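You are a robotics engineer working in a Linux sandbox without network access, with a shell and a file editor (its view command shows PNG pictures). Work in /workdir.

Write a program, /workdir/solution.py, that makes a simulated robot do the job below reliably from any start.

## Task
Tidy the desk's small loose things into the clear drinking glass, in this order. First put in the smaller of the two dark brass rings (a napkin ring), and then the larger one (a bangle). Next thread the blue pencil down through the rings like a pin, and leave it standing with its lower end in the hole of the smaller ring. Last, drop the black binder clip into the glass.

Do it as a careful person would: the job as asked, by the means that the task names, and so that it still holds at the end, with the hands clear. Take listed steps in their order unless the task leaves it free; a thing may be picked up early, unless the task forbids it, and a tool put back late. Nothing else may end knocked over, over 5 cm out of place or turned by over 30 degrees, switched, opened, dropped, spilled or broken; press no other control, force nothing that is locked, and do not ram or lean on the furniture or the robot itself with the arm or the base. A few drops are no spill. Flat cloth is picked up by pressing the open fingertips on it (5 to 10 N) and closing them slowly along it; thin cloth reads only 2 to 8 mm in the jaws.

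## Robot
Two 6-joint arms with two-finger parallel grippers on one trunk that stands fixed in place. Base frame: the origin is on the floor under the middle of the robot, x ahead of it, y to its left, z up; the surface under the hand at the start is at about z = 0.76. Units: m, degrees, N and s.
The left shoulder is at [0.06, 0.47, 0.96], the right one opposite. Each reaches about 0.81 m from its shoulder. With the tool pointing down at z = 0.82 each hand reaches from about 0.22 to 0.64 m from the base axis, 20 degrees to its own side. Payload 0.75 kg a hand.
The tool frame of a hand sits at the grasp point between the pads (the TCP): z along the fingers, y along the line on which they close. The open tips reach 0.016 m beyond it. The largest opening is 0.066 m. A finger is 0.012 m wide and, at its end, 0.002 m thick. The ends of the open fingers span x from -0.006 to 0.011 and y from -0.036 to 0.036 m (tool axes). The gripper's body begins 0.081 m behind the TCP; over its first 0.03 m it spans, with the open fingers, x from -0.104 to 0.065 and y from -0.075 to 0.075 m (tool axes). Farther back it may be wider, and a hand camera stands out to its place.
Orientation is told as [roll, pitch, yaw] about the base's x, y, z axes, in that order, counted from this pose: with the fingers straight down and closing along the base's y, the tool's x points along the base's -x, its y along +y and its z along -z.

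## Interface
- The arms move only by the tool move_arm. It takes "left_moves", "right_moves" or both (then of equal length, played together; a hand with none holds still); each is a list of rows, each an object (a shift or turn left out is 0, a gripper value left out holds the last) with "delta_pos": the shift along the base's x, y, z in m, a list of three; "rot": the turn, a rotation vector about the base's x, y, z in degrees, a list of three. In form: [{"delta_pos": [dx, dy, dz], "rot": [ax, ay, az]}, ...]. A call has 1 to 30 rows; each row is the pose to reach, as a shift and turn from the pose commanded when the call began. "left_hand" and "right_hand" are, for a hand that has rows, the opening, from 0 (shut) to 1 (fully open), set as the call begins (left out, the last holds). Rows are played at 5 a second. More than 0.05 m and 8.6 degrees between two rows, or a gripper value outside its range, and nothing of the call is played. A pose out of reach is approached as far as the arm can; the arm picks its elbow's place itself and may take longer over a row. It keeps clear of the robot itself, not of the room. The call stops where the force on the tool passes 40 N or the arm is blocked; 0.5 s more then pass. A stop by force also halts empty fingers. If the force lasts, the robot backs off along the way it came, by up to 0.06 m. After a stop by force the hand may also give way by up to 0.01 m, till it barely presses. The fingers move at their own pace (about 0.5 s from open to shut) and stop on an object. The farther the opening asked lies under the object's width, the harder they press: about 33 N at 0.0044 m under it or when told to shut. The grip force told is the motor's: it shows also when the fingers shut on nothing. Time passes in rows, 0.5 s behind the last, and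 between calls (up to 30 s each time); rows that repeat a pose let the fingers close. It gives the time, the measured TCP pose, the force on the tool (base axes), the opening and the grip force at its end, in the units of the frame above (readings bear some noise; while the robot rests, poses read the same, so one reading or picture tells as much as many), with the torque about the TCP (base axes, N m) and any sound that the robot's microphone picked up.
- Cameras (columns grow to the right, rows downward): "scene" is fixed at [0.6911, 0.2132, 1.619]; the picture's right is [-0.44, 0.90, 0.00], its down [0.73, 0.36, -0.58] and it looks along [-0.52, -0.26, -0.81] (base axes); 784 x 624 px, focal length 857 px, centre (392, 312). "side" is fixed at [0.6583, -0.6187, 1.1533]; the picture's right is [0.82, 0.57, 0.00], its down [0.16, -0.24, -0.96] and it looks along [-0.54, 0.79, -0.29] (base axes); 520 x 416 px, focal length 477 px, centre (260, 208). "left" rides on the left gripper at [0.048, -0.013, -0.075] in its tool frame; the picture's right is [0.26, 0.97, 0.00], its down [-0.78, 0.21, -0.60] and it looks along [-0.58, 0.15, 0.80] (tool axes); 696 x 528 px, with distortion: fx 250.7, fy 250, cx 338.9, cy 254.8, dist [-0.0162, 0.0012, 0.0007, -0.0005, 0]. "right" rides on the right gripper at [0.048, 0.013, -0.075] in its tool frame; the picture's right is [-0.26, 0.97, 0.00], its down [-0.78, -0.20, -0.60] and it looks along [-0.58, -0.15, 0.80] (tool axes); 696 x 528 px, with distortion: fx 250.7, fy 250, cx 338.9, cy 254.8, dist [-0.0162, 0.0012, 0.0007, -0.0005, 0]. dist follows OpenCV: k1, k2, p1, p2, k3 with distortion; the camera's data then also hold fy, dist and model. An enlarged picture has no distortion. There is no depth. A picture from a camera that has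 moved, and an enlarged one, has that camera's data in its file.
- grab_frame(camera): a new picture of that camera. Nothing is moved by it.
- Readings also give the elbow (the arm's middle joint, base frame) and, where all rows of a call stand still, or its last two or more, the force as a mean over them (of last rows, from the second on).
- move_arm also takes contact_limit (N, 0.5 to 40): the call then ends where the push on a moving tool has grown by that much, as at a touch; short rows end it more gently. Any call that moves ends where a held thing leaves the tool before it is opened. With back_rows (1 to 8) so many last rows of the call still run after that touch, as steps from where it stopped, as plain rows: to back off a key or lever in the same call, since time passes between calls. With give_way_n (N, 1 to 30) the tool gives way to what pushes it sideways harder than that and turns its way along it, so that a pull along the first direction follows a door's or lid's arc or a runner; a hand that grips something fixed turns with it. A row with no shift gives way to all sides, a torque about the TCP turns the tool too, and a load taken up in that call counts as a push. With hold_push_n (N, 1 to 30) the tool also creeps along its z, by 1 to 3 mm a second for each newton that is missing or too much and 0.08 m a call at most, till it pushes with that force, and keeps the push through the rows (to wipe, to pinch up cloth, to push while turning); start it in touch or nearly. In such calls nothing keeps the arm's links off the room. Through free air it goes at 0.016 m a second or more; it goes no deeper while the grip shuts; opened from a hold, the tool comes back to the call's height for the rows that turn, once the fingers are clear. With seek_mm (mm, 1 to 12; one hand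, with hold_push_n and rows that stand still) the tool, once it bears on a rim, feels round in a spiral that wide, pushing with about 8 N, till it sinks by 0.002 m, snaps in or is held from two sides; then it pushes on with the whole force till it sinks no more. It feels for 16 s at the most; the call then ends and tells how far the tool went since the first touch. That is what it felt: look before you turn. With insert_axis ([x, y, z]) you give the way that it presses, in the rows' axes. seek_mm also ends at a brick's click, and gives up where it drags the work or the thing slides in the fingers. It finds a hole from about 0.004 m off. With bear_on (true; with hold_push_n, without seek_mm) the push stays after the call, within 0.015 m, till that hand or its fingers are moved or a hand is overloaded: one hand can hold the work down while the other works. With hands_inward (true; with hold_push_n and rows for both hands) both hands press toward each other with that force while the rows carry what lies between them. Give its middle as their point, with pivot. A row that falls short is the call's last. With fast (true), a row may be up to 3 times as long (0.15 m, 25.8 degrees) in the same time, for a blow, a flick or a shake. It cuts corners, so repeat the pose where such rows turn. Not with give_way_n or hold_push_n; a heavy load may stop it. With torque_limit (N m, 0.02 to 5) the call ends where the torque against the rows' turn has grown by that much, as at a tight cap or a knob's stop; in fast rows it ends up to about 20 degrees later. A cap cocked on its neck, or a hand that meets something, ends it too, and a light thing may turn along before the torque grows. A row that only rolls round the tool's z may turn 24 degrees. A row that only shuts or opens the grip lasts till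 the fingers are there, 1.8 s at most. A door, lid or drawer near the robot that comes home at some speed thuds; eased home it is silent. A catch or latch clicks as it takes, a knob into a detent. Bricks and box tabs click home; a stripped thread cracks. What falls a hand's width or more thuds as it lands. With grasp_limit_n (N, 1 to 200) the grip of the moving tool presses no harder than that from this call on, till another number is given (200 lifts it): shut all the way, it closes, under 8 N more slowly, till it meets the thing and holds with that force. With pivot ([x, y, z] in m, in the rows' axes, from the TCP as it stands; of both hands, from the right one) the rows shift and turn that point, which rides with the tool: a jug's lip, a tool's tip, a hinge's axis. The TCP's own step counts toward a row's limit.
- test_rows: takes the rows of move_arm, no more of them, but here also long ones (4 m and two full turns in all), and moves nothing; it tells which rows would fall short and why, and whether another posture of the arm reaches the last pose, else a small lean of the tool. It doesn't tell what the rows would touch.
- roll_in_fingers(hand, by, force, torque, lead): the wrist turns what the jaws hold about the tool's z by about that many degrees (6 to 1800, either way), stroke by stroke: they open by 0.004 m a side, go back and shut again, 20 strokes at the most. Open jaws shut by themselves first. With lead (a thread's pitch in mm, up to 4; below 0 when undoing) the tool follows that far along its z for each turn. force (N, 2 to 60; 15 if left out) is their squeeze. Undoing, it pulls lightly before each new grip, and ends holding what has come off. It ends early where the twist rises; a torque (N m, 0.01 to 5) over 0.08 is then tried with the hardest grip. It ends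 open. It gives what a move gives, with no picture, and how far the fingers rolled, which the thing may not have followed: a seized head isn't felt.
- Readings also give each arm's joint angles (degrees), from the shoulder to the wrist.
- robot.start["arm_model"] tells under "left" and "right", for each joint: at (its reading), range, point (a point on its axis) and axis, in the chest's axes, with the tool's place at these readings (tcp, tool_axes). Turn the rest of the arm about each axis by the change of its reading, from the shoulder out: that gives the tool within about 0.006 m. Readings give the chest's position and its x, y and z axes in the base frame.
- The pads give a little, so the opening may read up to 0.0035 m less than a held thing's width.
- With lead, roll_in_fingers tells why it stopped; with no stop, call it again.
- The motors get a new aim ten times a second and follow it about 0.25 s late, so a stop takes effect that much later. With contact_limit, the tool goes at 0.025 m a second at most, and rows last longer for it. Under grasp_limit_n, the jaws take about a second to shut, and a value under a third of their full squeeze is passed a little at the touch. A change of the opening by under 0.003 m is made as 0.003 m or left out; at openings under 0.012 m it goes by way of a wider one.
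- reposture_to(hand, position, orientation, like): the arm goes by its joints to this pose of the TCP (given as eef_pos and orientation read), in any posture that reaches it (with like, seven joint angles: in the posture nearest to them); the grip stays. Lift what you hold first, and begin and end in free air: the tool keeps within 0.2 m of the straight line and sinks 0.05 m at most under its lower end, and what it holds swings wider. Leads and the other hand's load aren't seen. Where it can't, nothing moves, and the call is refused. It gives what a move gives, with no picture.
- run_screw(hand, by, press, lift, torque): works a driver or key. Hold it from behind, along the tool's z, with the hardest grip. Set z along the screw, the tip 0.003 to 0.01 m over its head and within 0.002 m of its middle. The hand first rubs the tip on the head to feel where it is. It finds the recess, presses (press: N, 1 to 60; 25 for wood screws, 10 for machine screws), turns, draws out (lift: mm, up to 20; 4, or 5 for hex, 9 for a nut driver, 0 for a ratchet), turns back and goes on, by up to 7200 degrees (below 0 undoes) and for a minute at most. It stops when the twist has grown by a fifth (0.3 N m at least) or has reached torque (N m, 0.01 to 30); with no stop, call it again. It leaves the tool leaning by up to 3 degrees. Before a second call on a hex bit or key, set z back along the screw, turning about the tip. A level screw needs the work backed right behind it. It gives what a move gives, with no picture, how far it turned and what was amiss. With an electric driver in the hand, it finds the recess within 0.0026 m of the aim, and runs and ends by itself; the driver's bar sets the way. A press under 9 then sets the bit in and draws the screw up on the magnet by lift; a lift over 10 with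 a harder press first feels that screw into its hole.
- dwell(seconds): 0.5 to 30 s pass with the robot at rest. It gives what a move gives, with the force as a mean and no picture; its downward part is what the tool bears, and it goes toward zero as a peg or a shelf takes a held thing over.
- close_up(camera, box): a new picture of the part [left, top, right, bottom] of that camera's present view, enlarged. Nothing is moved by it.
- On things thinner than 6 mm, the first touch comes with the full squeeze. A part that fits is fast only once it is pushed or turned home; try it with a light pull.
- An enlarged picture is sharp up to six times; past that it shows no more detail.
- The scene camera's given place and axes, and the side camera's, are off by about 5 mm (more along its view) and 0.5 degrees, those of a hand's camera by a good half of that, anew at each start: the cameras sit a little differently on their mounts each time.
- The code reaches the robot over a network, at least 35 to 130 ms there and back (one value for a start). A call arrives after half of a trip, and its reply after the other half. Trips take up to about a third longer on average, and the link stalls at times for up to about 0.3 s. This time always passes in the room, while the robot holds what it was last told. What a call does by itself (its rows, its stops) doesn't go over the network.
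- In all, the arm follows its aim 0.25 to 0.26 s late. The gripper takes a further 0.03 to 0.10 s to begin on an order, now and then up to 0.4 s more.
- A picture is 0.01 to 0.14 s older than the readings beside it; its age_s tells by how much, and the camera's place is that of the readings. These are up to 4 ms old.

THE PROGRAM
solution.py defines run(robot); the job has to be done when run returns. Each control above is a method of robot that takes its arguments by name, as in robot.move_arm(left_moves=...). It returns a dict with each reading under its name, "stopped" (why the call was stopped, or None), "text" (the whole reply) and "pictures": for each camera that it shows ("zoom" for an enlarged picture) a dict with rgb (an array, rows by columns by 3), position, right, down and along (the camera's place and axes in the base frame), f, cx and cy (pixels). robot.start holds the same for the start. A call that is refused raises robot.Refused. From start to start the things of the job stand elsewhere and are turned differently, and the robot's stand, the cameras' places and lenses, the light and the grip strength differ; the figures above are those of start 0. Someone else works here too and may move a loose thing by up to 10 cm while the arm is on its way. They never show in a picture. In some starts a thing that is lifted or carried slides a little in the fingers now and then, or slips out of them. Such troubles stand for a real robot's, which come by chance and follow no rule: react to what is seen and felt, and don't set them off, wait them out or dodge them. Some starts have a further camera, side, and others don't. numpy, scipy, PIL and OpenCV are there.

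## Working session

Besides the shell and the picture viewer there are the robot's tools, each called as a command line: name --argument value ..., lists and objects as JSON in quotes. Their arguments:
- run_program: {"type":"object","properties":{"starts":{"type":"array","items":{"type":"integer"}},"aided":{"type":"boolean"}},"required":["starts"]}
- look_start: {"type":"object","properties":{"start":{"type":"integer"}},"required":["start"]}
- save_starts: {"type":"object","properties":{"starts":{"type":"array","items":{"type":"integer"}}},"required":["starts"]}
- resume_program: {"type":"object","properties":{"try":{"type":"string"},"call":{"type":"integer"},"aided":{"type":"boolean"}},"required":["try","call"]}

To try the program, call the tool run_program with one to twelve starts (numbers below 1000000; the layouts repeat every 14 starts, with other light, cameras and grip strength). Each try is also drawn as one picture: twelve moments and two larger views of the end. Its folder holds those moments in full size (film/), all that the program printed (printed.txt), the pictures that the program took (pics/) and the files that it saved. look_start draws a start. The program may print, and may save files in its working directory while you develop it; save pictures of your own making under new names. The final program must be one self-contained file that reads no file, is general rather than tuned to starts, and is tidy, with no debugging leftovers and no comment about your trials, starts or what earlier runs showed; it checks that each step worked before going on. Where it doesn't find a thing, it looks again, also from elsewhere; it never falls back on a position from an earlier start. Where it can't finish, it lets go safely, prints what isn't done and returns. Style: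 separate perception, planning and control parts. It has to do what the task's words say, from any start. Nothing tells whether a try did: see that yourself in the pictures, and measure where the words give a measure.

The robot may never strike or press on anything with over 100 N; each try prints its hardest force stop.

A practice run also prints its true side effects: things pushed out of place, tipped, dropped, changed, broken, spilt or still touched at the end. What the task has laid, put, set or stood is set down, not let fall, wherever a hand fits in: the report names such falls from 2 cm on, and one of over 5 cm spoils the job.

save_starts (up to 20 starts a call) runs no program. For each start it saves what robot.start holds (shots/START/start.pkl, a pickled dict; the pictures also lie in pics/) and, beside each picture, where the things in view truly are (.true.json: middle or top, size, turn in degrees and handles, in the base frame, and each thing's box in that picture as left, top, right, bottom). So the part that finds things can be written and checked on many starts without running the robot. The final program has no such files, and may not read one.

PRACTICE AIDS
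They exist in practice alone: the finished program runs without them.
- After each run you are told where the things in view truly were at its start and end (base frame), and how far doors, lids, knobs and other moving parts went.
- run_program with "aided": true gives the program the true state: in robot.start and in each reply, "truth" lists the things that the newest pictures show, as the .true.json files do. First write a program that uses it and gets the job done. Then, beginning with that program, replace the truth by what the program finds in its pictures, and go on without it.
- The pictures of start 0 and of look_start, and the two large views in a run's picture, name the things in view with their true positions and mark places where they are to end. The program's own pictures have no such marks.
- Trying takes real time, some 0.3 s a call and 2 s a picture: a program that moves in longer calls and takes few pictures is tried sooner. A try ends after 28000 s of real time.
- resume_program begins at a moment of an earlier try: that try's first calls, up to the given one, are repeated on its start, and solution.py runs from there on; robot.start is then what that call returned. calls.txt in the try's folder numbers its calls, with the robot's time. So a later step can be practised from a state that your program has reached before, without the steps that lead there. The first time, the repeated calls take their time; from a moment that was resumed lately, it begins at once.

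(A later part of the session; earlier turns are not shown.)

View /workdir/v/a.png

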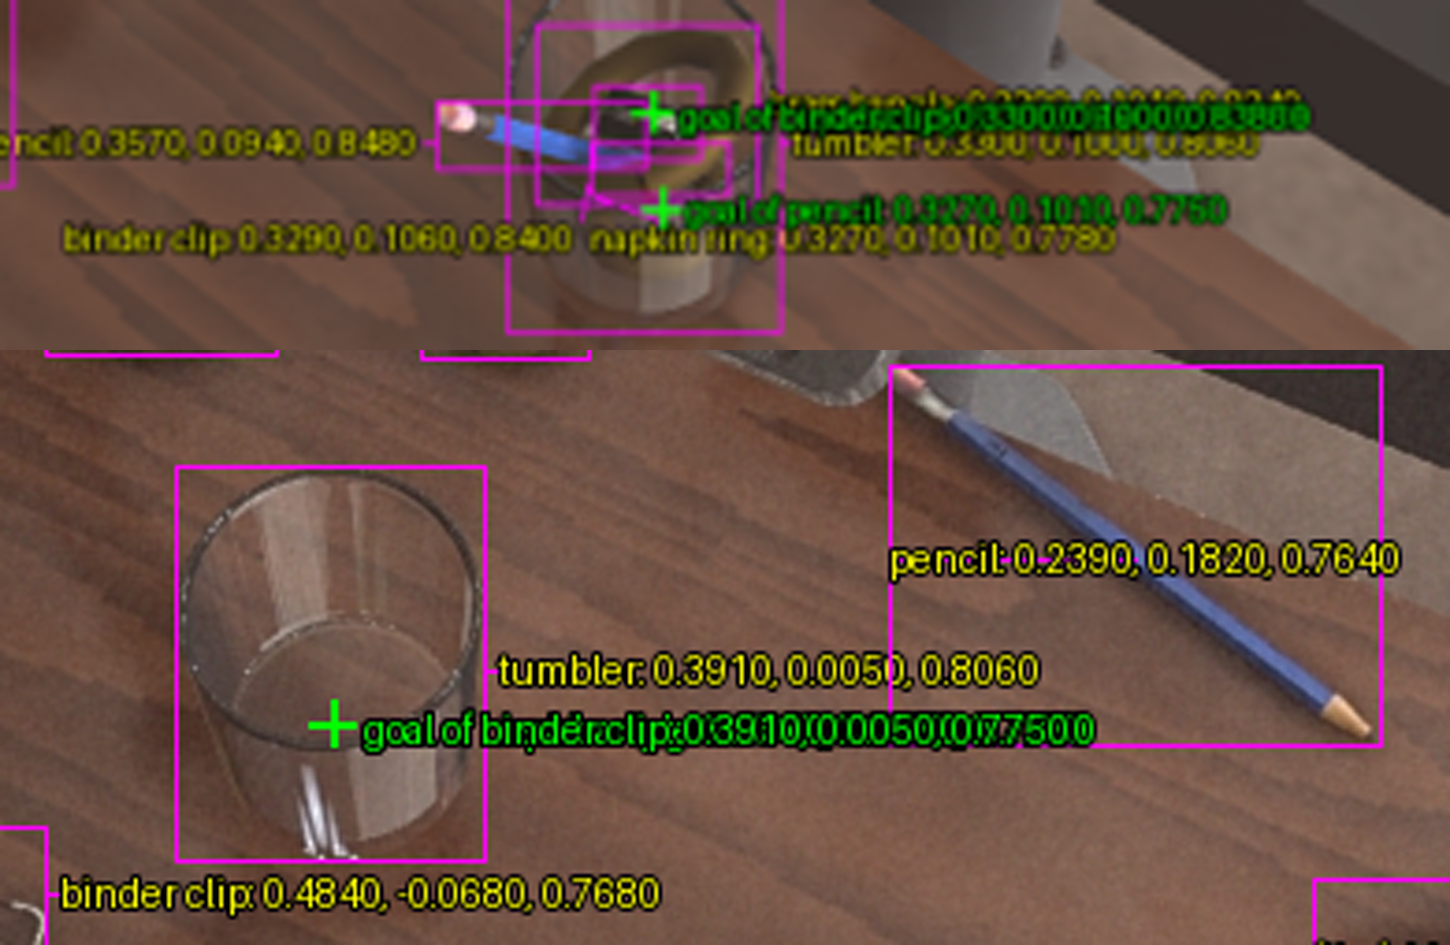

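```bash
cd /workdir && cp -r src bak/src_run023 && wc -l src/*.py && cat src/00_base.py src/10_camera.py
```

```text
  243 src/00_base.py
  163 src/10_camera.py
  316 src/20_things.py
  246 src/25_room.py
   60 src/27_watch.py
  380 src/30_plan.py
  138 src/40_control.py
  276 src/50_job.py
 1822 total
"""Put two brass rings, a pencil and a binder clip into a drinking glass.

The parts of this file: geometry, perception, planning, control, and the job itself.
Lengths are in metres and angles in degrees, in the robot's base frame.
"""
import copy
from dataclasses import dataclass, field, replace
from functools import partial

import cv2
import numpy as np
from scipy import ndimage
from scipy.optimize import least_squares
from scipy.spatial import cKDTree
from scipy.spatial.transform import Rotation

# ======================================================================================
# Geometry
# ======================================================================================

UP = np.array([0.0, 0.0, 1.0])
LEVEL = np.array([1.0, 1.0, 0.0])
TOOL_DOWN = np.diag([-1.0, 1.0, -1.0])
DESK_Z = 0.76

FULL_GAP = 0.066
TIP = np.array([0.0025, 0.0, 0.016])

RING, BANGLE, PENCIL, CLIP, GLASS = "napkin ring", "bangle", "pencil", "binder clip", "glass"
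RADIUS = {RING: 0.0196, BANGLE: 0.0294, GLASS: 0.0387}
TUBE = 0.006
RIM_Z = DESK_Z + 0.092
FLOOR_Z = DESK_Z + 0.012
PENCIL_LENGTH = 0.172
PENCIL_BLUE = (0.016, 0.150)
REST_Z = {RING: DESK_Z + TUBE, BANGLE: DESK_Z + TUBE, PENCIL: DESK_Z + 0.004, CLIP: DESK_Z + 0.006,
          GLASS: RIM_Z - 0.001}


def unit(v):
    v = np.asarray(v, float)
    return v / np.maximum(np.linalg.norm(v, axis=-1, keepdims=True), 1e-12)


def norm(v):
    return float(np.linalg.norm(v))


def turn(rotvec):
    """The rotation matrix of a rotation vector."""
    return Rotation.from_rotvec(np.asarray(rotvec, float), degrees=True).as_matrix()


def turn_between(first, second):
    """The rotation vector that takes one orientation to another."""
    return Rotation.from_matrix(second @ first.T).as_rotvec(degrees=True)


def heading(azimuth):
    """The level unit vector of an azimuth."""
    a = np.radians(azimuth)
    return np.stack([np.cos(a), np.sin(a), np.zeros_like(a)], axis=-1)


def azimuth_of(v):
    return float(np.degrees(np.arctan2(v[1], v[0])))


def angle_between(a, b):
    return float(np.degrees(np.arccos(np.clip(unit(a) @ unit(b), -1, 1))))


def at_height(point, z):
    return point * LEVEL + np.multiply.outer(z, UP)


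def aimed(axes, way, wanted):
    """Tool axes, turned as little as need be for a direction in them to lie along a direction in the room."""
    now = axes @ way
    angle = np.degrees(np.arccos(np.clip(now @ wanted, -1, 1)))
    return turn(unit(np.cross(now, wanted)) * angle[..., None]) @ axes


def axis_turn(axis, angle):
    """Rotation matrices about a base axis (0, 1 or 2), for one angle or an array of them."""
    a = np.radians(np.asarray(angle, float))
    i, j = (axis + 1) % 3, (axis + 2) % 3
    m = np.zeros(a.shape + (3, 3))
    m[..., axis, axis] = 1
    m[..., i, i] = m[..., j, j] = np.cos(a)
    m[..., j, i] = np.sin(a)
    m[..., i, j] = -np.sin(a)
    return m


def tool_axes(yaw, pitch):
    """The tool's axes with its camera facing an azimuth, and its fingers raised that way from straight down."""
    return axis_turn(2, yaw) @ axis_turn(1, -np.asarray(pitch, float)) @ TOOL_DOWN


def finger_edge(back, gap, x_side, y_side, outer=True):
    """Points on one long edge of a finger, so far back from its tip, in tool axes."""
    wide = 0.005 + 0.26 * np.minimum(back, 0.07)
    thick = 0.0035 + (0.33 if x_side else 0.44) * np.minimum(back, 0.055) if outer else 0.06 * back
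    return np.stack([TIP[0] + x_side * wide, y_side * (gap / 2 + thick), TIP[2] - back], axis=-1)


def circle(radius, count):
    return radius * heading(np.arange(count) * 360.0 / count)


def tipped(tilts):
    """The rotation matrices of level rotation vectors, which are given as rows of (x, y)."""
    return turn(np.column_stack([tilts, np.zeros(len(tilts))]))


@dataclass
class Thing:
    """Where a thing is.

    The point is the centre of a ring, of the glass's rim or of the clip's body, or the pencil's tip.
    The way is a ring's axis, the way the pencil points, or the way the clip's handles point.
    """
    kind: str
    point: np.ndarray
    way: np.ndarray = field(default_factory=UP.copy)
    score: float = 0.0

    def placed(self, pos, axes):
        """A thing given in tool axes, in the room."""
        return replace(self, point=pos + axes @ self.point, way=axes @ self.way)

    def held(self, pos, axes):
        """A thing given in the room, in tool axes."""
        return replace(self, point=(self.point - pos) @ axes, way=self.way @ axes)

    def frame(self):
        """Axes whose third is the thing's way."""
        first = unit(np.cross([0.3, 0.95, 0.1], self.way))
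        return np.column_stack([first, np.cross(self.way, first), self.way])

    def spine(self):
        """The centres of a chain of balls that fills the thing, and the balls' radius."""
        if self.kind == PENCIL:
            return self.point - np.linspace(0, PENCIL_LENGTH, 18)[:, None] * self.way, 0.005
        if self.kind == CLIP:
            return self.point + np.linspace(0, 0.032, 4)[:, None] * self.way, 0.015
        return self.point + circle(RADIUS[self.kind], 16) @ self.frame().T, TUBE

    def middle(self):
        return self.point - (self.kind == PENCIL) * PENCIL_LENGTH / 2 * self.way

    def apart(self, other):
        """How far the parts of a thing on the desk lie from where they do in another sighting, at most."""
        return float(np.linalg.norm((self.spine()[0] - other.spine()[0])[:, :2], axis=1).max())

    def distance(self, points):
        """How far some points are from the thing's surface."""
        centres, radius = self.spine()
        along = (points - self.point) @ self.way
        out = np.linalg.norm(points - self.point - along[..., None] * self.way, axis=-1)
        if self.kind in RADIUS:
            return np.hypot(out - RADIUS[self.kind], along) - radius
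        ends = (centres - self.point) @ self.way
        return np.hypot(out, along - np.clip(along, ends.min(), ends.max())) - radius


class Kinematics:
    """One arm: waist, shoulder, elbow, forearm roll, wrist pitch and wrist roll.

    The hand truly lies a little off its readings: turned by the skew, and shifted by the offset.
    """

    JOINTS = [0, 1, 3, 4, 5, 6]
    FLANGE = np.array([[0.0, 0.0, 1.0], [0.0, 1.0, 0.0], [-1.0, 0.0, 0.0]])

    def __init__(self, model, chest):
        points = np.array(model["point"])
        shoulder, elbow, wrist = points[1], points[3], points[5]
        self.shoulder = shoulder + np.round(chest, 3)
        self.upper = norm(elbow - shoulder)
        self.fore = norm(wrist - elbow)
        self.hand = norm(np.array(model["tcp"]) - wrist)
        self.crank = angle_between(elbow - shoulder, UP) - model["at"][1]
        spin = np.sign(model["axis"][0][2])
        self.signs = np.array([spin, 1, 1, spin, 1, spin])
        self.limits = np.sort(np.array(model["range"])[self.JOINTS] * self.signs[:, None])
        self.skew, self.offset = np.eye(3), np.zeros(3)

    def from_reading(self, angles):
        return np.array(angles)[self.JOINTS] * self.signs

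    def chain(self, q):
        """Elbow, wrist, TCP and tool axes for joint angles, as the robot reckons them."""
        q = np.asarray(q, float)
        waist = axis_turn(2, q[..., 0])
        elbow = self.shoulder + self.upper * (waist @ axis_turn(1, q[..., 1] + self.crank))[..., 2]
        fore = waist @ axis_turn(1, q[..., 1] + q[..., 2] - 90)
        wrist = elbow + self.fore * fore[..., 0]
        axes = fore @ axis_turn(0, q[..., 3]) @ axis_turn(1, q[..., 4]) @ axis_turn(0, q[..., 5]) @ self.FLANGE
        return elbow, wrist, wrist + self.hand * axes[..., 2], axes

    def corrected(self, pos, axes):
        return pos + self.offset, self.skew @ axes

    def pose(self, q):
        return self.corrected(*self.chain(q)[2:])

    def to_wrist(self, pos, axes):
        return pos - self.offset - self.hand * axes[..., 2] @ self.skew - self.shoulder

    def stretch(self, pos, axes):
        """The wrist's distance from the shoulder, as a share of the most that it can be."""
        return np.linalg.norm(self.to_wrist(pos, axes), axis=-1) / (self.upper + self.fore)

    def within_reach(self, pos, axes):
        """The place nearest to a given one, at its height, that the arm reaches with ease."""
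        w = self.to_wrist(pos, axes)
        most = np.sqrt(np.maximum((0.985 * (self.upper + self.fore)) ** 2 - w[..., 2] ** 2, 0.04))
        return pos - unit(w * LEVEL) * np.maximum(np.hypot(w[..., 0], w[..., 1]) - most, 0)[..., None]

    def joints(self, pos, axes):
        """Joint angles for a pose, with the elbow up and the wrist bent down; the arm is straight if out of reach."""
        w = self.to_wrist(pos, axes)
        d = np.clip(np.linalg.norm(w, axis=-1), 0.05, 0.9995 * (self.upper + self.fore))
        lift = np.degrees(np.arccos((self.upper ** 2 + d ** 2 - self.fore ** 2) / (2 * self.upper * d)))
        inner = np.degrees(np.arccos((self.upper ** 2 + self.fore ** 2 - d ** 2) / (2 * self.upper * self.fore)))
        waist = np.degrees(np.arctan2(w[..., 1], w[..., 0]))
        shoulder = np.degrees(np.arctan2(np.hypot(w[..., 0], w[..., 1]), w[..., 2])) - lift - self.crank
        elbow = 180 - inner + self.crank
        fore = axis_turn(2, waist) @ axis_turn(1, shoulder + elbow - 90)
        m = np.swapaxes(fore, -1, -2) @ self.skew.T @ axes @ self.FLANGE.T
        wrist = np.degrees([np.arctan2(m[..., 1, 0], -m[..., 2, 0]), np.arccos(np.clip(m[..., 0, 0], -1, 1)),
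                            np.arctan2(m[..., 0, 1], m[..., 0, 2])])
        return np.stack([waist, shoulder, elbow, *wrist], axis=-1)

    def jacobian(self, q):
        """Shift of the TCP and turn of the tool per degree of each joint."""
        pos, axes = self.pose(q)
        moved, turned = self.pose(q + 0.01 * np.eye(6))
        spins = Rotation.from_matrix(turned @ axes.T).as_rotvec(degrees=True)
        return (moved - pos).T / 0.01, spins.T / 0.01



# ======================================================================================
# Perception: pictures
# ======================================================================================


def lookup(image, xy, outside=0.0):
    """The image's values at any array of (column, row) places."""
    flat = np.asarray(xy, np.float32).reshape(-1, 2)
    rows = np.resize(flat, (len(flat) // 4096 + 1, 4096, 2))
    values = cv2.remap(image, rows, None, cv2.INTER_LINEAR, borderValue=(outside,) * 4)
    return values.reshape(-1, *image.shape[2:])[:len(flat)].reshape(xy.shape[:-1] + image.shape[2:])


def blur(image, sigma):
    return cv2.GaussianBlur(image, (0, 0), sigma)


def grid(*axes):
    """All combinations of the values of some axes, one to a row."""
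    return np.stack(np.meshgrid(*axes, indexing="ij"), axis=-1).reshape(-1, len(axes))


def climb(score, start, steps, reaches=(3, 2, 2)):
    """Maximise a score of rows of parameters, on grids that get finer; gives the best row and its score."""
    best, steps = np.asarray(start, float), np.asarray(steps, float)
    for reach in reaches:
        rows = best + steps * grid(*[np.arange(-n, n + 1) for n in np.broadcast_to(reach, best.shape)])
        scores = score(rows)
        best, steps = rows[np.argmax(scores)], steps / 2.5
    return best, float(scores.max())


def white_balance(rgb):
    """Gains that make the picture's least red parts, which are the robot and paper, grey."""
    pixels = rgb[::4, ::4].reshape(-1, 3).astype(float)
    logs = np.log(pixels[(pixels.min(axis=1) > 20) & (pixels.max(axis=1) < 250)])
    order = np.argsort(logs[:, 0] - logs[:, 2])
    grey = np.median((logs - logs.mean(axis=1, keepdims=True))[order[len(order) // 20:len(order) // 3]], axis=0)
    return np.exp(-grey).astype(np.float32)


class View:
    """A picture, the camera that took it, and which of its pixels show the room."""

    def __init__(self, picture, gains):
        self.rgb = picture["rgb"] * gains
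        self.position = np.array(picture["position"], float)
        self.axes = np.column_stack([picture["right"], picture["down"], picture["along"]])
        self.focal = np.array([picture["f"], picture.get("fy", picture["f"])])
        self.middle = np.array([picture["cx"], picture["cy"]])
        self.lens = picture.get("dist", np.zeros(4))[:4]
        self.clear = np.ones(self.rgb.shape[:2], np.float32)

    def moved(self, shift=0.0, spin=np.eye(3), pivot=0.0):
        """The same picture, held to be taken from a corrected place."""
        other = copy.copy(self)
        other.position = pivot + spin @ (self.position - pivot) + shift
        other.axes = spin @ self.axes
        return other

    def project(self, points):
        local = (points - self.position) @ self.axes
        depth = np.maximum(local[..., 2], 0.3 * np.linalg.norm(local, axis=-1))
        x, y = local[..., 0] / depth, local[..., 1] / depth
        k1, k2, p1, p2 = self.lens
        r2 = x * x + y * y
        swell = 1 + k1 * r2 + k2 * r2 * r2
        return self.middle + self.focal * np.stack([x * swell + 2 * p1 * x * y + p2 * (r2 + 2 * x * x),
                                                    y * swell + 2 * p2 * x * y + p1 * (r2 + 2 * y * y)], axis=-1)

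    def shows(self, points):
        return lookup(self.clear, self.project(points)) > 0.99

    def hide(self, points):
        """Mark what lies behind the convex hull of some points as not seen."""
        cv2.fillConvexPoly(self.clear, cv2.convexHull(self.project(points).astype(np.int32)), 0)

    def grain(self, point):
        """The size of a pixel at a point."""
        return norm(point - self.position) / self.focal[0]


class Patch:
    """A view laid out on a plane at a fixed scale, with the colour measures that tell the things from wood."""

    def __init__(self, view, centre, half, step, axes=np.eye(3)):
        self.view, self.centre, self.step, self.axes = view, np.asarray(centre, float), step, axes
        self.middle = np.round(np.broadcast_to(half, 2) / step).astype(int)
        cells = np.stack(np.meshgrid(*[np.arange(2 * n + 1) for n in self.middle]), axis=-1)
        pixels = view.project(self.point(cells))
        self.seen = (lookup(view.clear, pixels) > 0.99).astype(np.float32)
        red, green, blue = np.moveaxis(np.log(lookup(view.rgb, pixels) + 4), -1, 0)
        self.light = (red + green + blue) / 3
        self.redness = red - blue
        self.brass = (green - blue) - 0.55 * (red - green)

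    def point(self, cells):
        """The points of the plane at (column, row) places."""
        return self.centre + (self.step * (np.asarray(cells) - self.middle)) @ self.axes[:, :2].T

    def cell(self, points):
        """The (column, row) places at which the camera sees any points."""
        eye = (self.view.position - self.centre) @ self.axes
        rays = (points - self.view.position) @ self.axes
        return (eye[:2] - rays[..., :2] * eye[2] / rays[..., 2:]) / self.step + self.middle

    def at(self, image, points):
        return lookup(image, self.cell(points))

    def blur(self, image, sigma):
        return blur(image * self.seen, sigma / self.step) / (blur(self.seen, sigma / self.step) + 1e-4)

    def peaks(self, image, apart, count):
        """The points at which an image is highest, best first."""
        size = int(apart / self.step) | 1
        rows, columns = np.nonzero((image >= cv2.dilate(image, np.ones((size, size)))) & (image > 0.02))
        best = np.argsort(-image[rows, columns])[:count]
        return self.point(np.column_stack([columns[best], rows[best]]))


def hide_fingers(view, pos, axes, gap):
    """Mark the parts of a hand's picture that its own gripper fills."""
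    for side in (-1, 1):
        for back in ([-0.0015, 0.03], [0.03, 0.047], [0.047, 0.085]):
            edges = [finger_edge(np.array(back), gap + wider, x, side, outer) + [0.001 * x, 0, 0]
                     for x in (-1, 0, 1) for outer, wider in ((True, 0.002), (False, -0.003))]
            view.hide(pos + np.vstack(edges) @ axes.T)
    view.hide(pos + grid([-0.06], np.linspace(-0.15, 0.15, 7), [-0.047, -0.09]) @ axes.T)


def finger_outline(gap):
    """Points on the fingertips' outline as a hand's camera sees it, and points just beyond each of them."""
    points, beyond = [], []
    for side in (-1, 1):
        near = finger_edge(np.array([0.0, 0.025]), gap, 1, side)
        far = finger_edge(np.array([0.0, 0.03]), gap, -1, side, outer=False)
        for first, last in (near, far, (finger_edge(0.0, gap, 1, side, outer=False), far[0])):
            run = np.linspace(first, last, 12)[1:-1]
            points.append(run)
            beyond.append(run + 0.01 * (last - first))
    return np.vstack(points), np.vstack(beyond)


def fit_mount(shots):
    """Where a hand's camera sits beside its given place, in tool axes, from the fingertips in its pictures."""
    edges = 0
    for shot in shots:
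        logs = np.log(blur(shot.view.rgb, 1.0) + 4)
        dx, dy = cv2.Sobel(logs, -1, 1, 0), cv2.Sobel(logs, -1, 0, 1)
        tensor = np.stack([(dx * dx).sum(-1), 2 * (dx * dy).sum(-1), (dy * dy).sum(-1)], axis=-1)
        edges = edges + tensor / (tensor[..., :1] + tensor[..., 2:] + 0.02) ** 0.8
    view, axes = shots[-1].view, shots[-1].axes
    points, beyond = (shots[-1].pos + p @ axes.T for p in finger_outline(shots[-1].gap))
    along = unit(view.project(beyond) - view.project(points))
    across = np.stack([along[:, 1] ** 2, -along[:, 0] * along[:, 1], along[:, 0] ** 2], axis=-1)

    def score(shifts):
        pixels = view.project(points - (shifts @ axes.T)[:, None])
        return (lookup(edges, pixels) * across).sum(-1).mean(-1)

    return climb(score, np.zeros(3), [0.001, 0.001, 0.001], (11, 2, 2))[0]
```

```bash
cd /workdir && cat src/20_things.py
```

```text
# ======================================================================================
# Perception: the things
# ======================================================================================


def soft(x, scale):
    """Squash values into -1 to 1, so that no one spot decides a match."""
    return x / np.sqrt(x * x + scale * scale)


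def share(values, seen, least=0.5):
    """The mean of the values that were seen; it shrinks where less than a share of them was."""
    return (values * seen).sum(-1) / np.maximum(seen.sum(-1), least * seen.shape[-1])


def across(patch, points, tangents, offsets):
    """Places in a patch at some distances to the side of a curve in space, as the camera sees it."""
    sideways = unit(np.cross(tangents, points - patch.view.position))
    cells = patch.cell(points)
    per_metre = (patch.cell(points + 0.002 * sideways) - cells) / 0.002
    return cells + np.reshape(offsets, (-1,) + (1,) * cells.ndim) * per_metre


def hoop(centres, frames, radius, count):
    """Points and tangents of circles."""
    spokes = circle(1.0, count)
    flipped = np.swapaxes(frames, -1, -2)
    return centres[:, None] + radius * spokes @ flipped, np.cross(UP, spokes) @ flipped


def line_strength(patch, images, cells):
    """How much the middle of three rows of places stands out as a thin line, light or dark, and greyer."""
    light, redness = (lookup(image, cells) for image in images)
    bright = np.minimum(light[1] - light[0], light[1] - light[2])
    dark = np.minimum(light[0] - light[1], light[2] - light[1])
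    grey = np.minimum(redness[0], redness[2]) - redness[1]
    strength = np.maximum(np.maximum(bright, dark), 0) + np.maximum(grey, 0)
    return strength / (strength + 0.08), lookup(patch.seen, cells).min(axis=0) > 0.99


def sight_frame(view, point):
    """Axes whose third runs along the line of sight to a point."""
    ray = unit(point - view.position)
    first = unit(np.cross(view.axes[:, 1], ray))
    return np.column_stack([first, np.cross(ray, first), ray])


def ring_match(patch, brass, kind, least, centres, frames):
    """How well brass rings at these places and in these planes fit a patch, up to 1."""
    cells = across(patch, *hoop(centres, frames, RADIUS[kind], 36), [-0.0078, -0.0035, 0.0035, 0.0078])
    values, seen = lookup(brass, cells), lookup(patch.seen, cells) > 0.99
    steps = soft(np.concatenate([values[1] - values[0], values[2] - values[3]], axis=-1), 0.15)
    return share(steps, np.concatenate([seen[0] & seen[1], seen[2] & seen[3]], axis=-1), least)


def rim_match(patch, images, least, centres, frames):
    """How well the glass's rim at these places and in these planes fits a patch, up to 1."""
    width = max(0.0028, 2.2 * patch.view.grain(patch.centre))
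    cells = across(patch, *hoop(centres, frames, RADIUS[GLASS], 72), [-width, 0, width])
    return share(*line_strength(patch, images, cells), least)


def round_match(patch, kind, least):
    """The function that tells how well a ring or the rim, given by centres and frames, fits a patch."""
    if kind == GLASS:
        return partial(rim_match, patch, [patch.blur(image, 0.0006) for image in (patch.light, patch.redness)], least)
    return partial(ring_match, patch, patch.blur(patch.brass, 0.001), kind, least)


def fit_round(view, kind, guess, least):
    """Refine a level ring or the glass's rim; its size in the picture tells how far off it is."""
    patch = Patch(view, guess, RADIUS[kind] + 0.03, np.clip(0.8 * view.grain(guess), 0.0004, 0.001))
    match = round_match(patch, kind, least)
    sight = sight_frame(view, guess)
    deep = 0.025 * norm(guess - view.position)

    def score(rows):
        return match(guess + rows @ sight.T, np.eye(3)) - 0.002 * (rows[:, 2] / deep) ** 2

    best, value = climb(score, np.zeros(3), [0.0012, 0.0012, deep], ((3, 3, 4), 2, 2))
    return Thing(kind, guess + sight @ best, UP, value)


def kernel_grid(patch, half):
    steps = np.arange(-int(half / patch.step), int(half / patch.step) + 1) * patch.step
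    return np.meshgrid(steps, steps)


def ring_spots(patch, kind):
    """How much each place of a patch looks like the middle of a brass ring."""
    x, y = kernel_grid(patch, RADIUS[kind] + 0.016)
    off = np.hypot(x, y) - RADIUS[kind]
    brass = soft(patch.blur(patch.brass, 0.0012) - np.median(patch.brass[patch.seen > 0]) - 0.08, 0.1) / 2
    means = []
    for zone in (abs(off) < 0.004, (off < -0.008) & (off > -0.016), (off > 0.008) & (off < 0.014)):
        kernel = (zone / zone.sum()).astype(np.float32)
        cover = cv2.filter2D(patch.seen, -1, kernel, borderType=cv2.BORDER_CONSTANT)
        means.append(cv2.filter2D(brass * patch.seen, -1, kernel) / np.maximum(cover, 0.4))
    return means[0] - np.maximum(means[1], means[2])


def rim_spots(patch):
    """How much the edges round each place of a patch run along a circle as wide as the glass's rim."""
    tensor = 0
    for image in (patch.light, patch.redness):
        image = patch.blur(image, 0.001)
        xx, xy, yy = (cv2.Sobel(image, -1, *order) * (0.001 / patch.step) ** 2 for order in ((2, 0), (1, 1), (0, 2)))
        tensor = tensor + np.stack([xx * xx - yy * yy, 2 * xy * (xx + yy), xx * xx + yy * yy + 2 * xy * xy], axis=-1)
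    tensor = tensor * cv2.erode(patch.seen, np.ones((7, 7)))[..., None]
    x, y = kernel_grid(patch, RADIUS[GLASS] + 0.006)
    band = np.exp(-0.5 * ((np.hypot(x, y) - RADIUS[GLASS]) / 0.0016) ** 2)
    twice = 2 * np.arctan2(y, x)
    return sum(cv2.filter2D(tensor[..., i] / (tensor[..., 2] + 0.003), -1, band * wave(twice) / band.sum(),
                            borderType=cv2.BORDER_CONSTANT) for i, wave in enumerate((np.cos, np.sin)))


def blackness(patch):
    """How much each place of a patch is without colour and no lighter than the wood."""
    seen = patch.seen > 0
    wood = seen & (patch.redness >= np.percentile(patch.redness[seen], 60))
    redness, brass, light = (patch.blur(image, 0.001) for image in (patch.redness, patch.brass, patch.light))
    colour = np.hypot(redness / max(0.5 * np.median(redness[wood]), 0.12), brass / 0.15)
    return patch.seen / (1 + colour ** 4) * (0.5 - 0.5 * soft(light - np.median(light[wood]) - 0.25, 0.08))


def clip_spots(patch):
    """How much each place of a patch looks like a small black thing."""
    black = blackness(patch)
    return (patch.blur(black, 0.006) - patch.blur(black, 0.02)) * patch.seen


CLIP_BODY = np.array([[x, y, z] for y in (-0.016, 0.016)
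                      for x, z in ((-0.0105, -0.006), (0.011, -0.006), (-0.006, 0.0095), (0.011, -0.002))])
CLIP_WIRE = np.array([[0.017, -0.005], [0.036, -0.0057], [0.040, -0.003], [0.040, 0.003], [0.036, 0.0057], [0.017, 0.005]])


def clip_outline(ray):
    """Points and tangents round the clip's body as seen along a ray, and along its handles; all in its own axes."""
    flat = CLIP_BODY[:, :2] - CLIP_BODY[:, 2:] * ray[:2] / ray[2]
    hull = cv2.convexHull(flat.astype(np.float32))[:, 0]
    curves = []
    for corners, count, height in ((np.vstack([hull, hull[:1]]), 40, 0.0), (CLIP_WIRE, 24, -0.002)):
        run = np.r_[0, np.cumsum(np.linalg.norm(np.diff(corners, axis=0), axis=1))]
        marks = np.linspace(0, run[-1], count + 1)
        path = np.column_stack([np.interp(marks, run, corners[:, 0]), np.interp(marks, run, corners[:, 1]),
                                np.full(count + 1, height)])
        curves += [(path[1:] + path[:-1]) / 2, unit(np.diff(path, axis=0))]
    return curves


def fit_clip(view, guess):
    """Fit the outline of the clip's body and the wire of its handles about a place on the desk."""
    patch = Patch(view, guess, 0.065, np.clip(0.8 * view.grain(guess), 0.0004, 0.001))
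    fine = [patch.blur(image, 0.0005) for image in (patch.light, patch.redness)]
    light, redness = (patch.blur(image, 0.0009) for image in (patch.light, patch.redness))
    black = blackness(patch)
    width = max(0.002, 2 * view.grain(guess))

    def score(rows):
        scores = np.zeros(len(rows))
        for yaw in np.unique(rows[:, 2]):
            chosen, frame = rows[:, 2] == yaw, axis_turn(2, yaw)
            centres = (guess + rows[chosen] * [1, 1, 0])[:, None]
            body, body_way, wire, wire_way = (c @ frame.T for c in clip_outline((guess - view.position) @ frame))
            cells = across(patch, centres + body, body_way, [0.0018, -0.0018, 0.004, -0.005])
            bright, red, dark = (lookup(image, cells) for image in (light, redness, black))
            seen = lookup(patch.seen, cells).min(axis=0) > 0.99
            edge = share(soft(red[1] - red[0] + 0.5 * np.clip(bright[1] - bright[0], -0.1, 0.15), 0.1), seen, 0.8)
            solid = share(dark[2] - dark[3], seen, 0.8)
            line = share(*line_strength(patch, fine, across(patch, centres + wire, wire_way, [-width, 0, width])), 0.7)
            scores[chosen] = np.cbrt(np.maximum(edge, 0) * np.maximum(solid, 0) * line)
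        return scores

    rough = grid(np.arange(-4, 5) * 0.0017, np.arange(-4, 5) * 0.0017, np.arange(0, 360, 7.5))
    best, value = climb(score, rough[np.argmax(score(rough))], [0.0008, 0.0008, 3.0], (2, 2))
    return Thing(CLIP, guess + best * [1, 1, 0], heading(best[2]), value)


def blueness(patch):
    """How much bluer than grey, and than what lies round it, each place of a patch is."""
    redness = patch.blur(patch.redness, 0.001)
    size = int(0.016 / patch.step) | 1
    around = cv2.morphologyEx(redness, cv2.MORPH_CLOSE, np.ones((size, size)))
    return (np.minimum(around, 0) - redness) * patch.seen


def blue_line(patch, blue, slants):
    """The straight line through the most blue of a patch, at one of some slants to its columns: a point and a way."""
    rows, columns = np.nonzero(blue > max(0.12, 0.35 * blue.max()))
    if len(rows) * patch.step ** 2 < 0.00008:
        return None
    cells = np.column_stack([columns, rows]).astype(float)
    normals = heading(slants)[:, :2]
    offsets = np.round(cells[::len(cells) // 1500 + 1] @ normals.T * patch.step / 0.002).astype(int)
    votes = np.stack([np.bincount(column - offsets.min(), minlength=np.ptp(offsets) + 1) for column in offsets.T])
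    votes = ndimage.uniform_filter1d(votes.astype(float), 3, axis=1)
    angle, offset = np.unravel_index(np.argmax(votes), votes.shape)
    normal = normals[angle]
    middle = normal * (offset + offsets.min()) * 0.002 / patch.step
    for _ in range(3):
        near = cells[abs((cells - middle) @ normal) * patch.step < 0.006]
        middle = near.mean(axis=0)
        way, normal = np.linalg.svd(near - middle, full_matrices=False)[2]
    return patch.point(middle), patch.axes[:, :2] @ way


def pencil_match(patch, blue, tips, way):
    """How well pencils with these tips fit: a wooden point, the blue shaft, and nothing blue beyond."""
    first, last = PENCIL_BLUE
    total = 0
    zones = ((first - 0.009, first - 0.001, 0.5), (first + 0.001, first + 0.009, 1), (first + 0.01, last - 0.01, 2),
             (last - 0.009, last - 0.001, 1), (last + 0.001, last + 0.012, 0.5))
    for index, (near, far, weight) in enumerate(zones):
        points = tips[:, None] - np.linspace(near, far, 40 if index == 2 else 8)[:, None] * way
        match = soft(patch.at(blue, points) - 0.1, 0.15) * (1 if 0 < index < 4 else -2)
        if index in (0, 4):
            wood = soft(patch.at(patch.brass + 0.5 * patch.redness, points) - 0.2, 0.15)
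            match = match + wood * (1 if index == 0 else -1)
        total = total + weight * (match * (patch.at(patch.seen, points) > 0.99)).mean(axis=-1)
    return total / 6


def fit_pencil(patch, pointing=None):
    """The pencil that lies in the plane of a patch; if it is known to point roughly along its columns, that way."""
    blue = blueness(patch)
    line = blue_line(patch, blue, np.arange(180.0) if pointing is None else np.arange(-45.0, 46))
    if line is None:
        return []
    middle, way = line
    found = []
    for way in (way, -way) if pointing is None else [way if way @ pointing > 0 else -way]:
        tips = middle + np.arange(0, PENCIL_LENGTH, 0.0005)[:, None] * way
        scores = pencil_match(patch, blue, tips, way)
        found.append(Thing(PENCIL, tips[np.argmax(scores)], way, float(scores.max())))
    return [max(found, key=lambda thing: thing.score)]


def find_things(view, kind, centre, half, least=0.75):
    """What in a view may be a thing of some kind, at rest on the desk within a box; best first."""
    centre = at_height(centre, REST_Z[kind])
    patch = Patch(view, centre, np.add(half, 0.1 if kind == PENCIL else 0.045), 0.001)
    if patch.seen.sum() < 1000:
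        return []
    if kind == PENCIL:
        return fit_pencil(patch)
    spots = rim_spots(patch) if kind == GLASS else clip_spots(patch) if kind == CLIP else ring_spots(patch, kind)
    guesses = [p for p in patch.peaks(spots, 0.03, 40) if np.all(abs(p - centre)[:2] < half)][:6 if kind == CLIP else 3]
    found = [fit_clip(view, guess) if kind == CLIP else fit_round(view, kind, guess, least) for guess in guesses]
    return sorted(found, key=lambda thing: -thing.score)


def facing_patch(view, point, half):
    """A patch that stands square to the line of sight."""
    return Patch(view, point, half, np.clip(0.8 * view.grain(point), 0.0005, 0.001), sight_frame(view, point))


def fit_ring(views, guess, shifts, tilts, least=0.6):
    """Fit a ring that needn't lie level to some views, starting from the best of some shifts and tilts."""
    matches = [round_match(facing_patch(view, guess.point, 0.075), guess.kind, least) for view in views]
    frame = guess.frame()

    def score(rows):
        return np.mean([match(guess.point + rows[:, :3], frame @ tipped(rows[:, 3:])) for match in matches], axis=0)

    rough = grid(*shifts, tilts, tilts)
    best, value = climb(score, rough[np.argmax(score(rough))], [0.002, 0.002, 0.002, 5, 5], (2, 2))
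    way = (frame @ tipped(best[None, 3:]))[0, :, 2]
    return Thing(guess.kind, guess.point + best[:3], way * np.copysign(1, way[2]), value)


def align(view, glass, rings, reach):
    """Move a view so that it shows the glass and the rings in it where they are held to be; gives it and the match."""
    patch = facing_patch(view, glass.point - 0.03 * UP, 0.085 + reach)
    parts = [(thing, round_match(patch, thing.kind, 0.6)) for thing in (glass, *rings)]
    deep = 0.025 * min(norm(glass.point - view.position), 0.3)

    def score(rows):
        centres, spins = glass.point + rows[:, :3] @ patch.axes.T, tipped(rows[:, 3:])
        matches = [match(centres + spins @ (thing.point - glass.point), spins @ thing.frame()) for thing, match in parts]
        return np.mean(matches, axis=0) - 0.003 * (rows[:, 2] / deep) ** 2 - 0.002 * (rows[:, 3:] ** 2).sum(axis=1)

    sideways = np.arange(-reach, reach, 0.002)
    rough = grid(sideways, sideways, deep * np.array([-3, 0, 3]), [0], [0])
    best, value = climb(score, rough[np.argmax(score(rough))], [0.0015, 0.0015, deep, 2, 2], (2, 2, 1))
    shift = patch.axes @ best[:3]
    return view.moved(-shift, tipped(best[None, 3:])[0].T, glass.point + shift), value


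def fit_upright_pencil(views, guess, doubt):
    """Fit a pencil that points down to its lines in some views; the score counts the views that agree."""
    middle = guess.point - 0.08 * guess.way
    planes = []
    for view in views:
        facing = unit(np.cross(guess.way, middle - view.position))
        axes = np.column_stack([facing, guess.way, np.cross(facing, guess.way)])
        for seen in fit_pencil(Patch(view, middle, (0.03 + 4 * doubt, 0.13), 0.0008, axes), guess.way):
            planes.append((view, seen, unit(np.cross(seen.point - view.position, seen.way))))
    frame = guess.frame()

    def pencil(x):
        return replace(guess, point=guess.point + x[:3], way=unit(frame @ [x[3], x[4], 1]))

    def errors(x):
        trial = pencil(x)
        ends = trial.point - np.array([[0.03], [0.12]]) * trial.way
        rows = []
        for view, seen, normal in planes:
            lengthwise = np.cross(normal, unit(seen.point - view.position)) @ (trial.point - view.position)
            rows.append(np.r_[(ends - view.position) @ normal / 0.001, lengthwise / 0.004 * (seen.score > 0.55)])
        return np.reshape(rows, (-1, 3))

    fit = least_squares(lambda x: np.r_[errors(x).ravel(), x / ([doubt] * 3 + [8 * doubt] * 2)], np.zeros(5),
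                        x_scale=0.01, loss="soft_l1")
    return replace(pencil(fit.x), score=float((abs(errors(fit.x)[:, :2]) < 2.5).all(axis=1).sum()))
```

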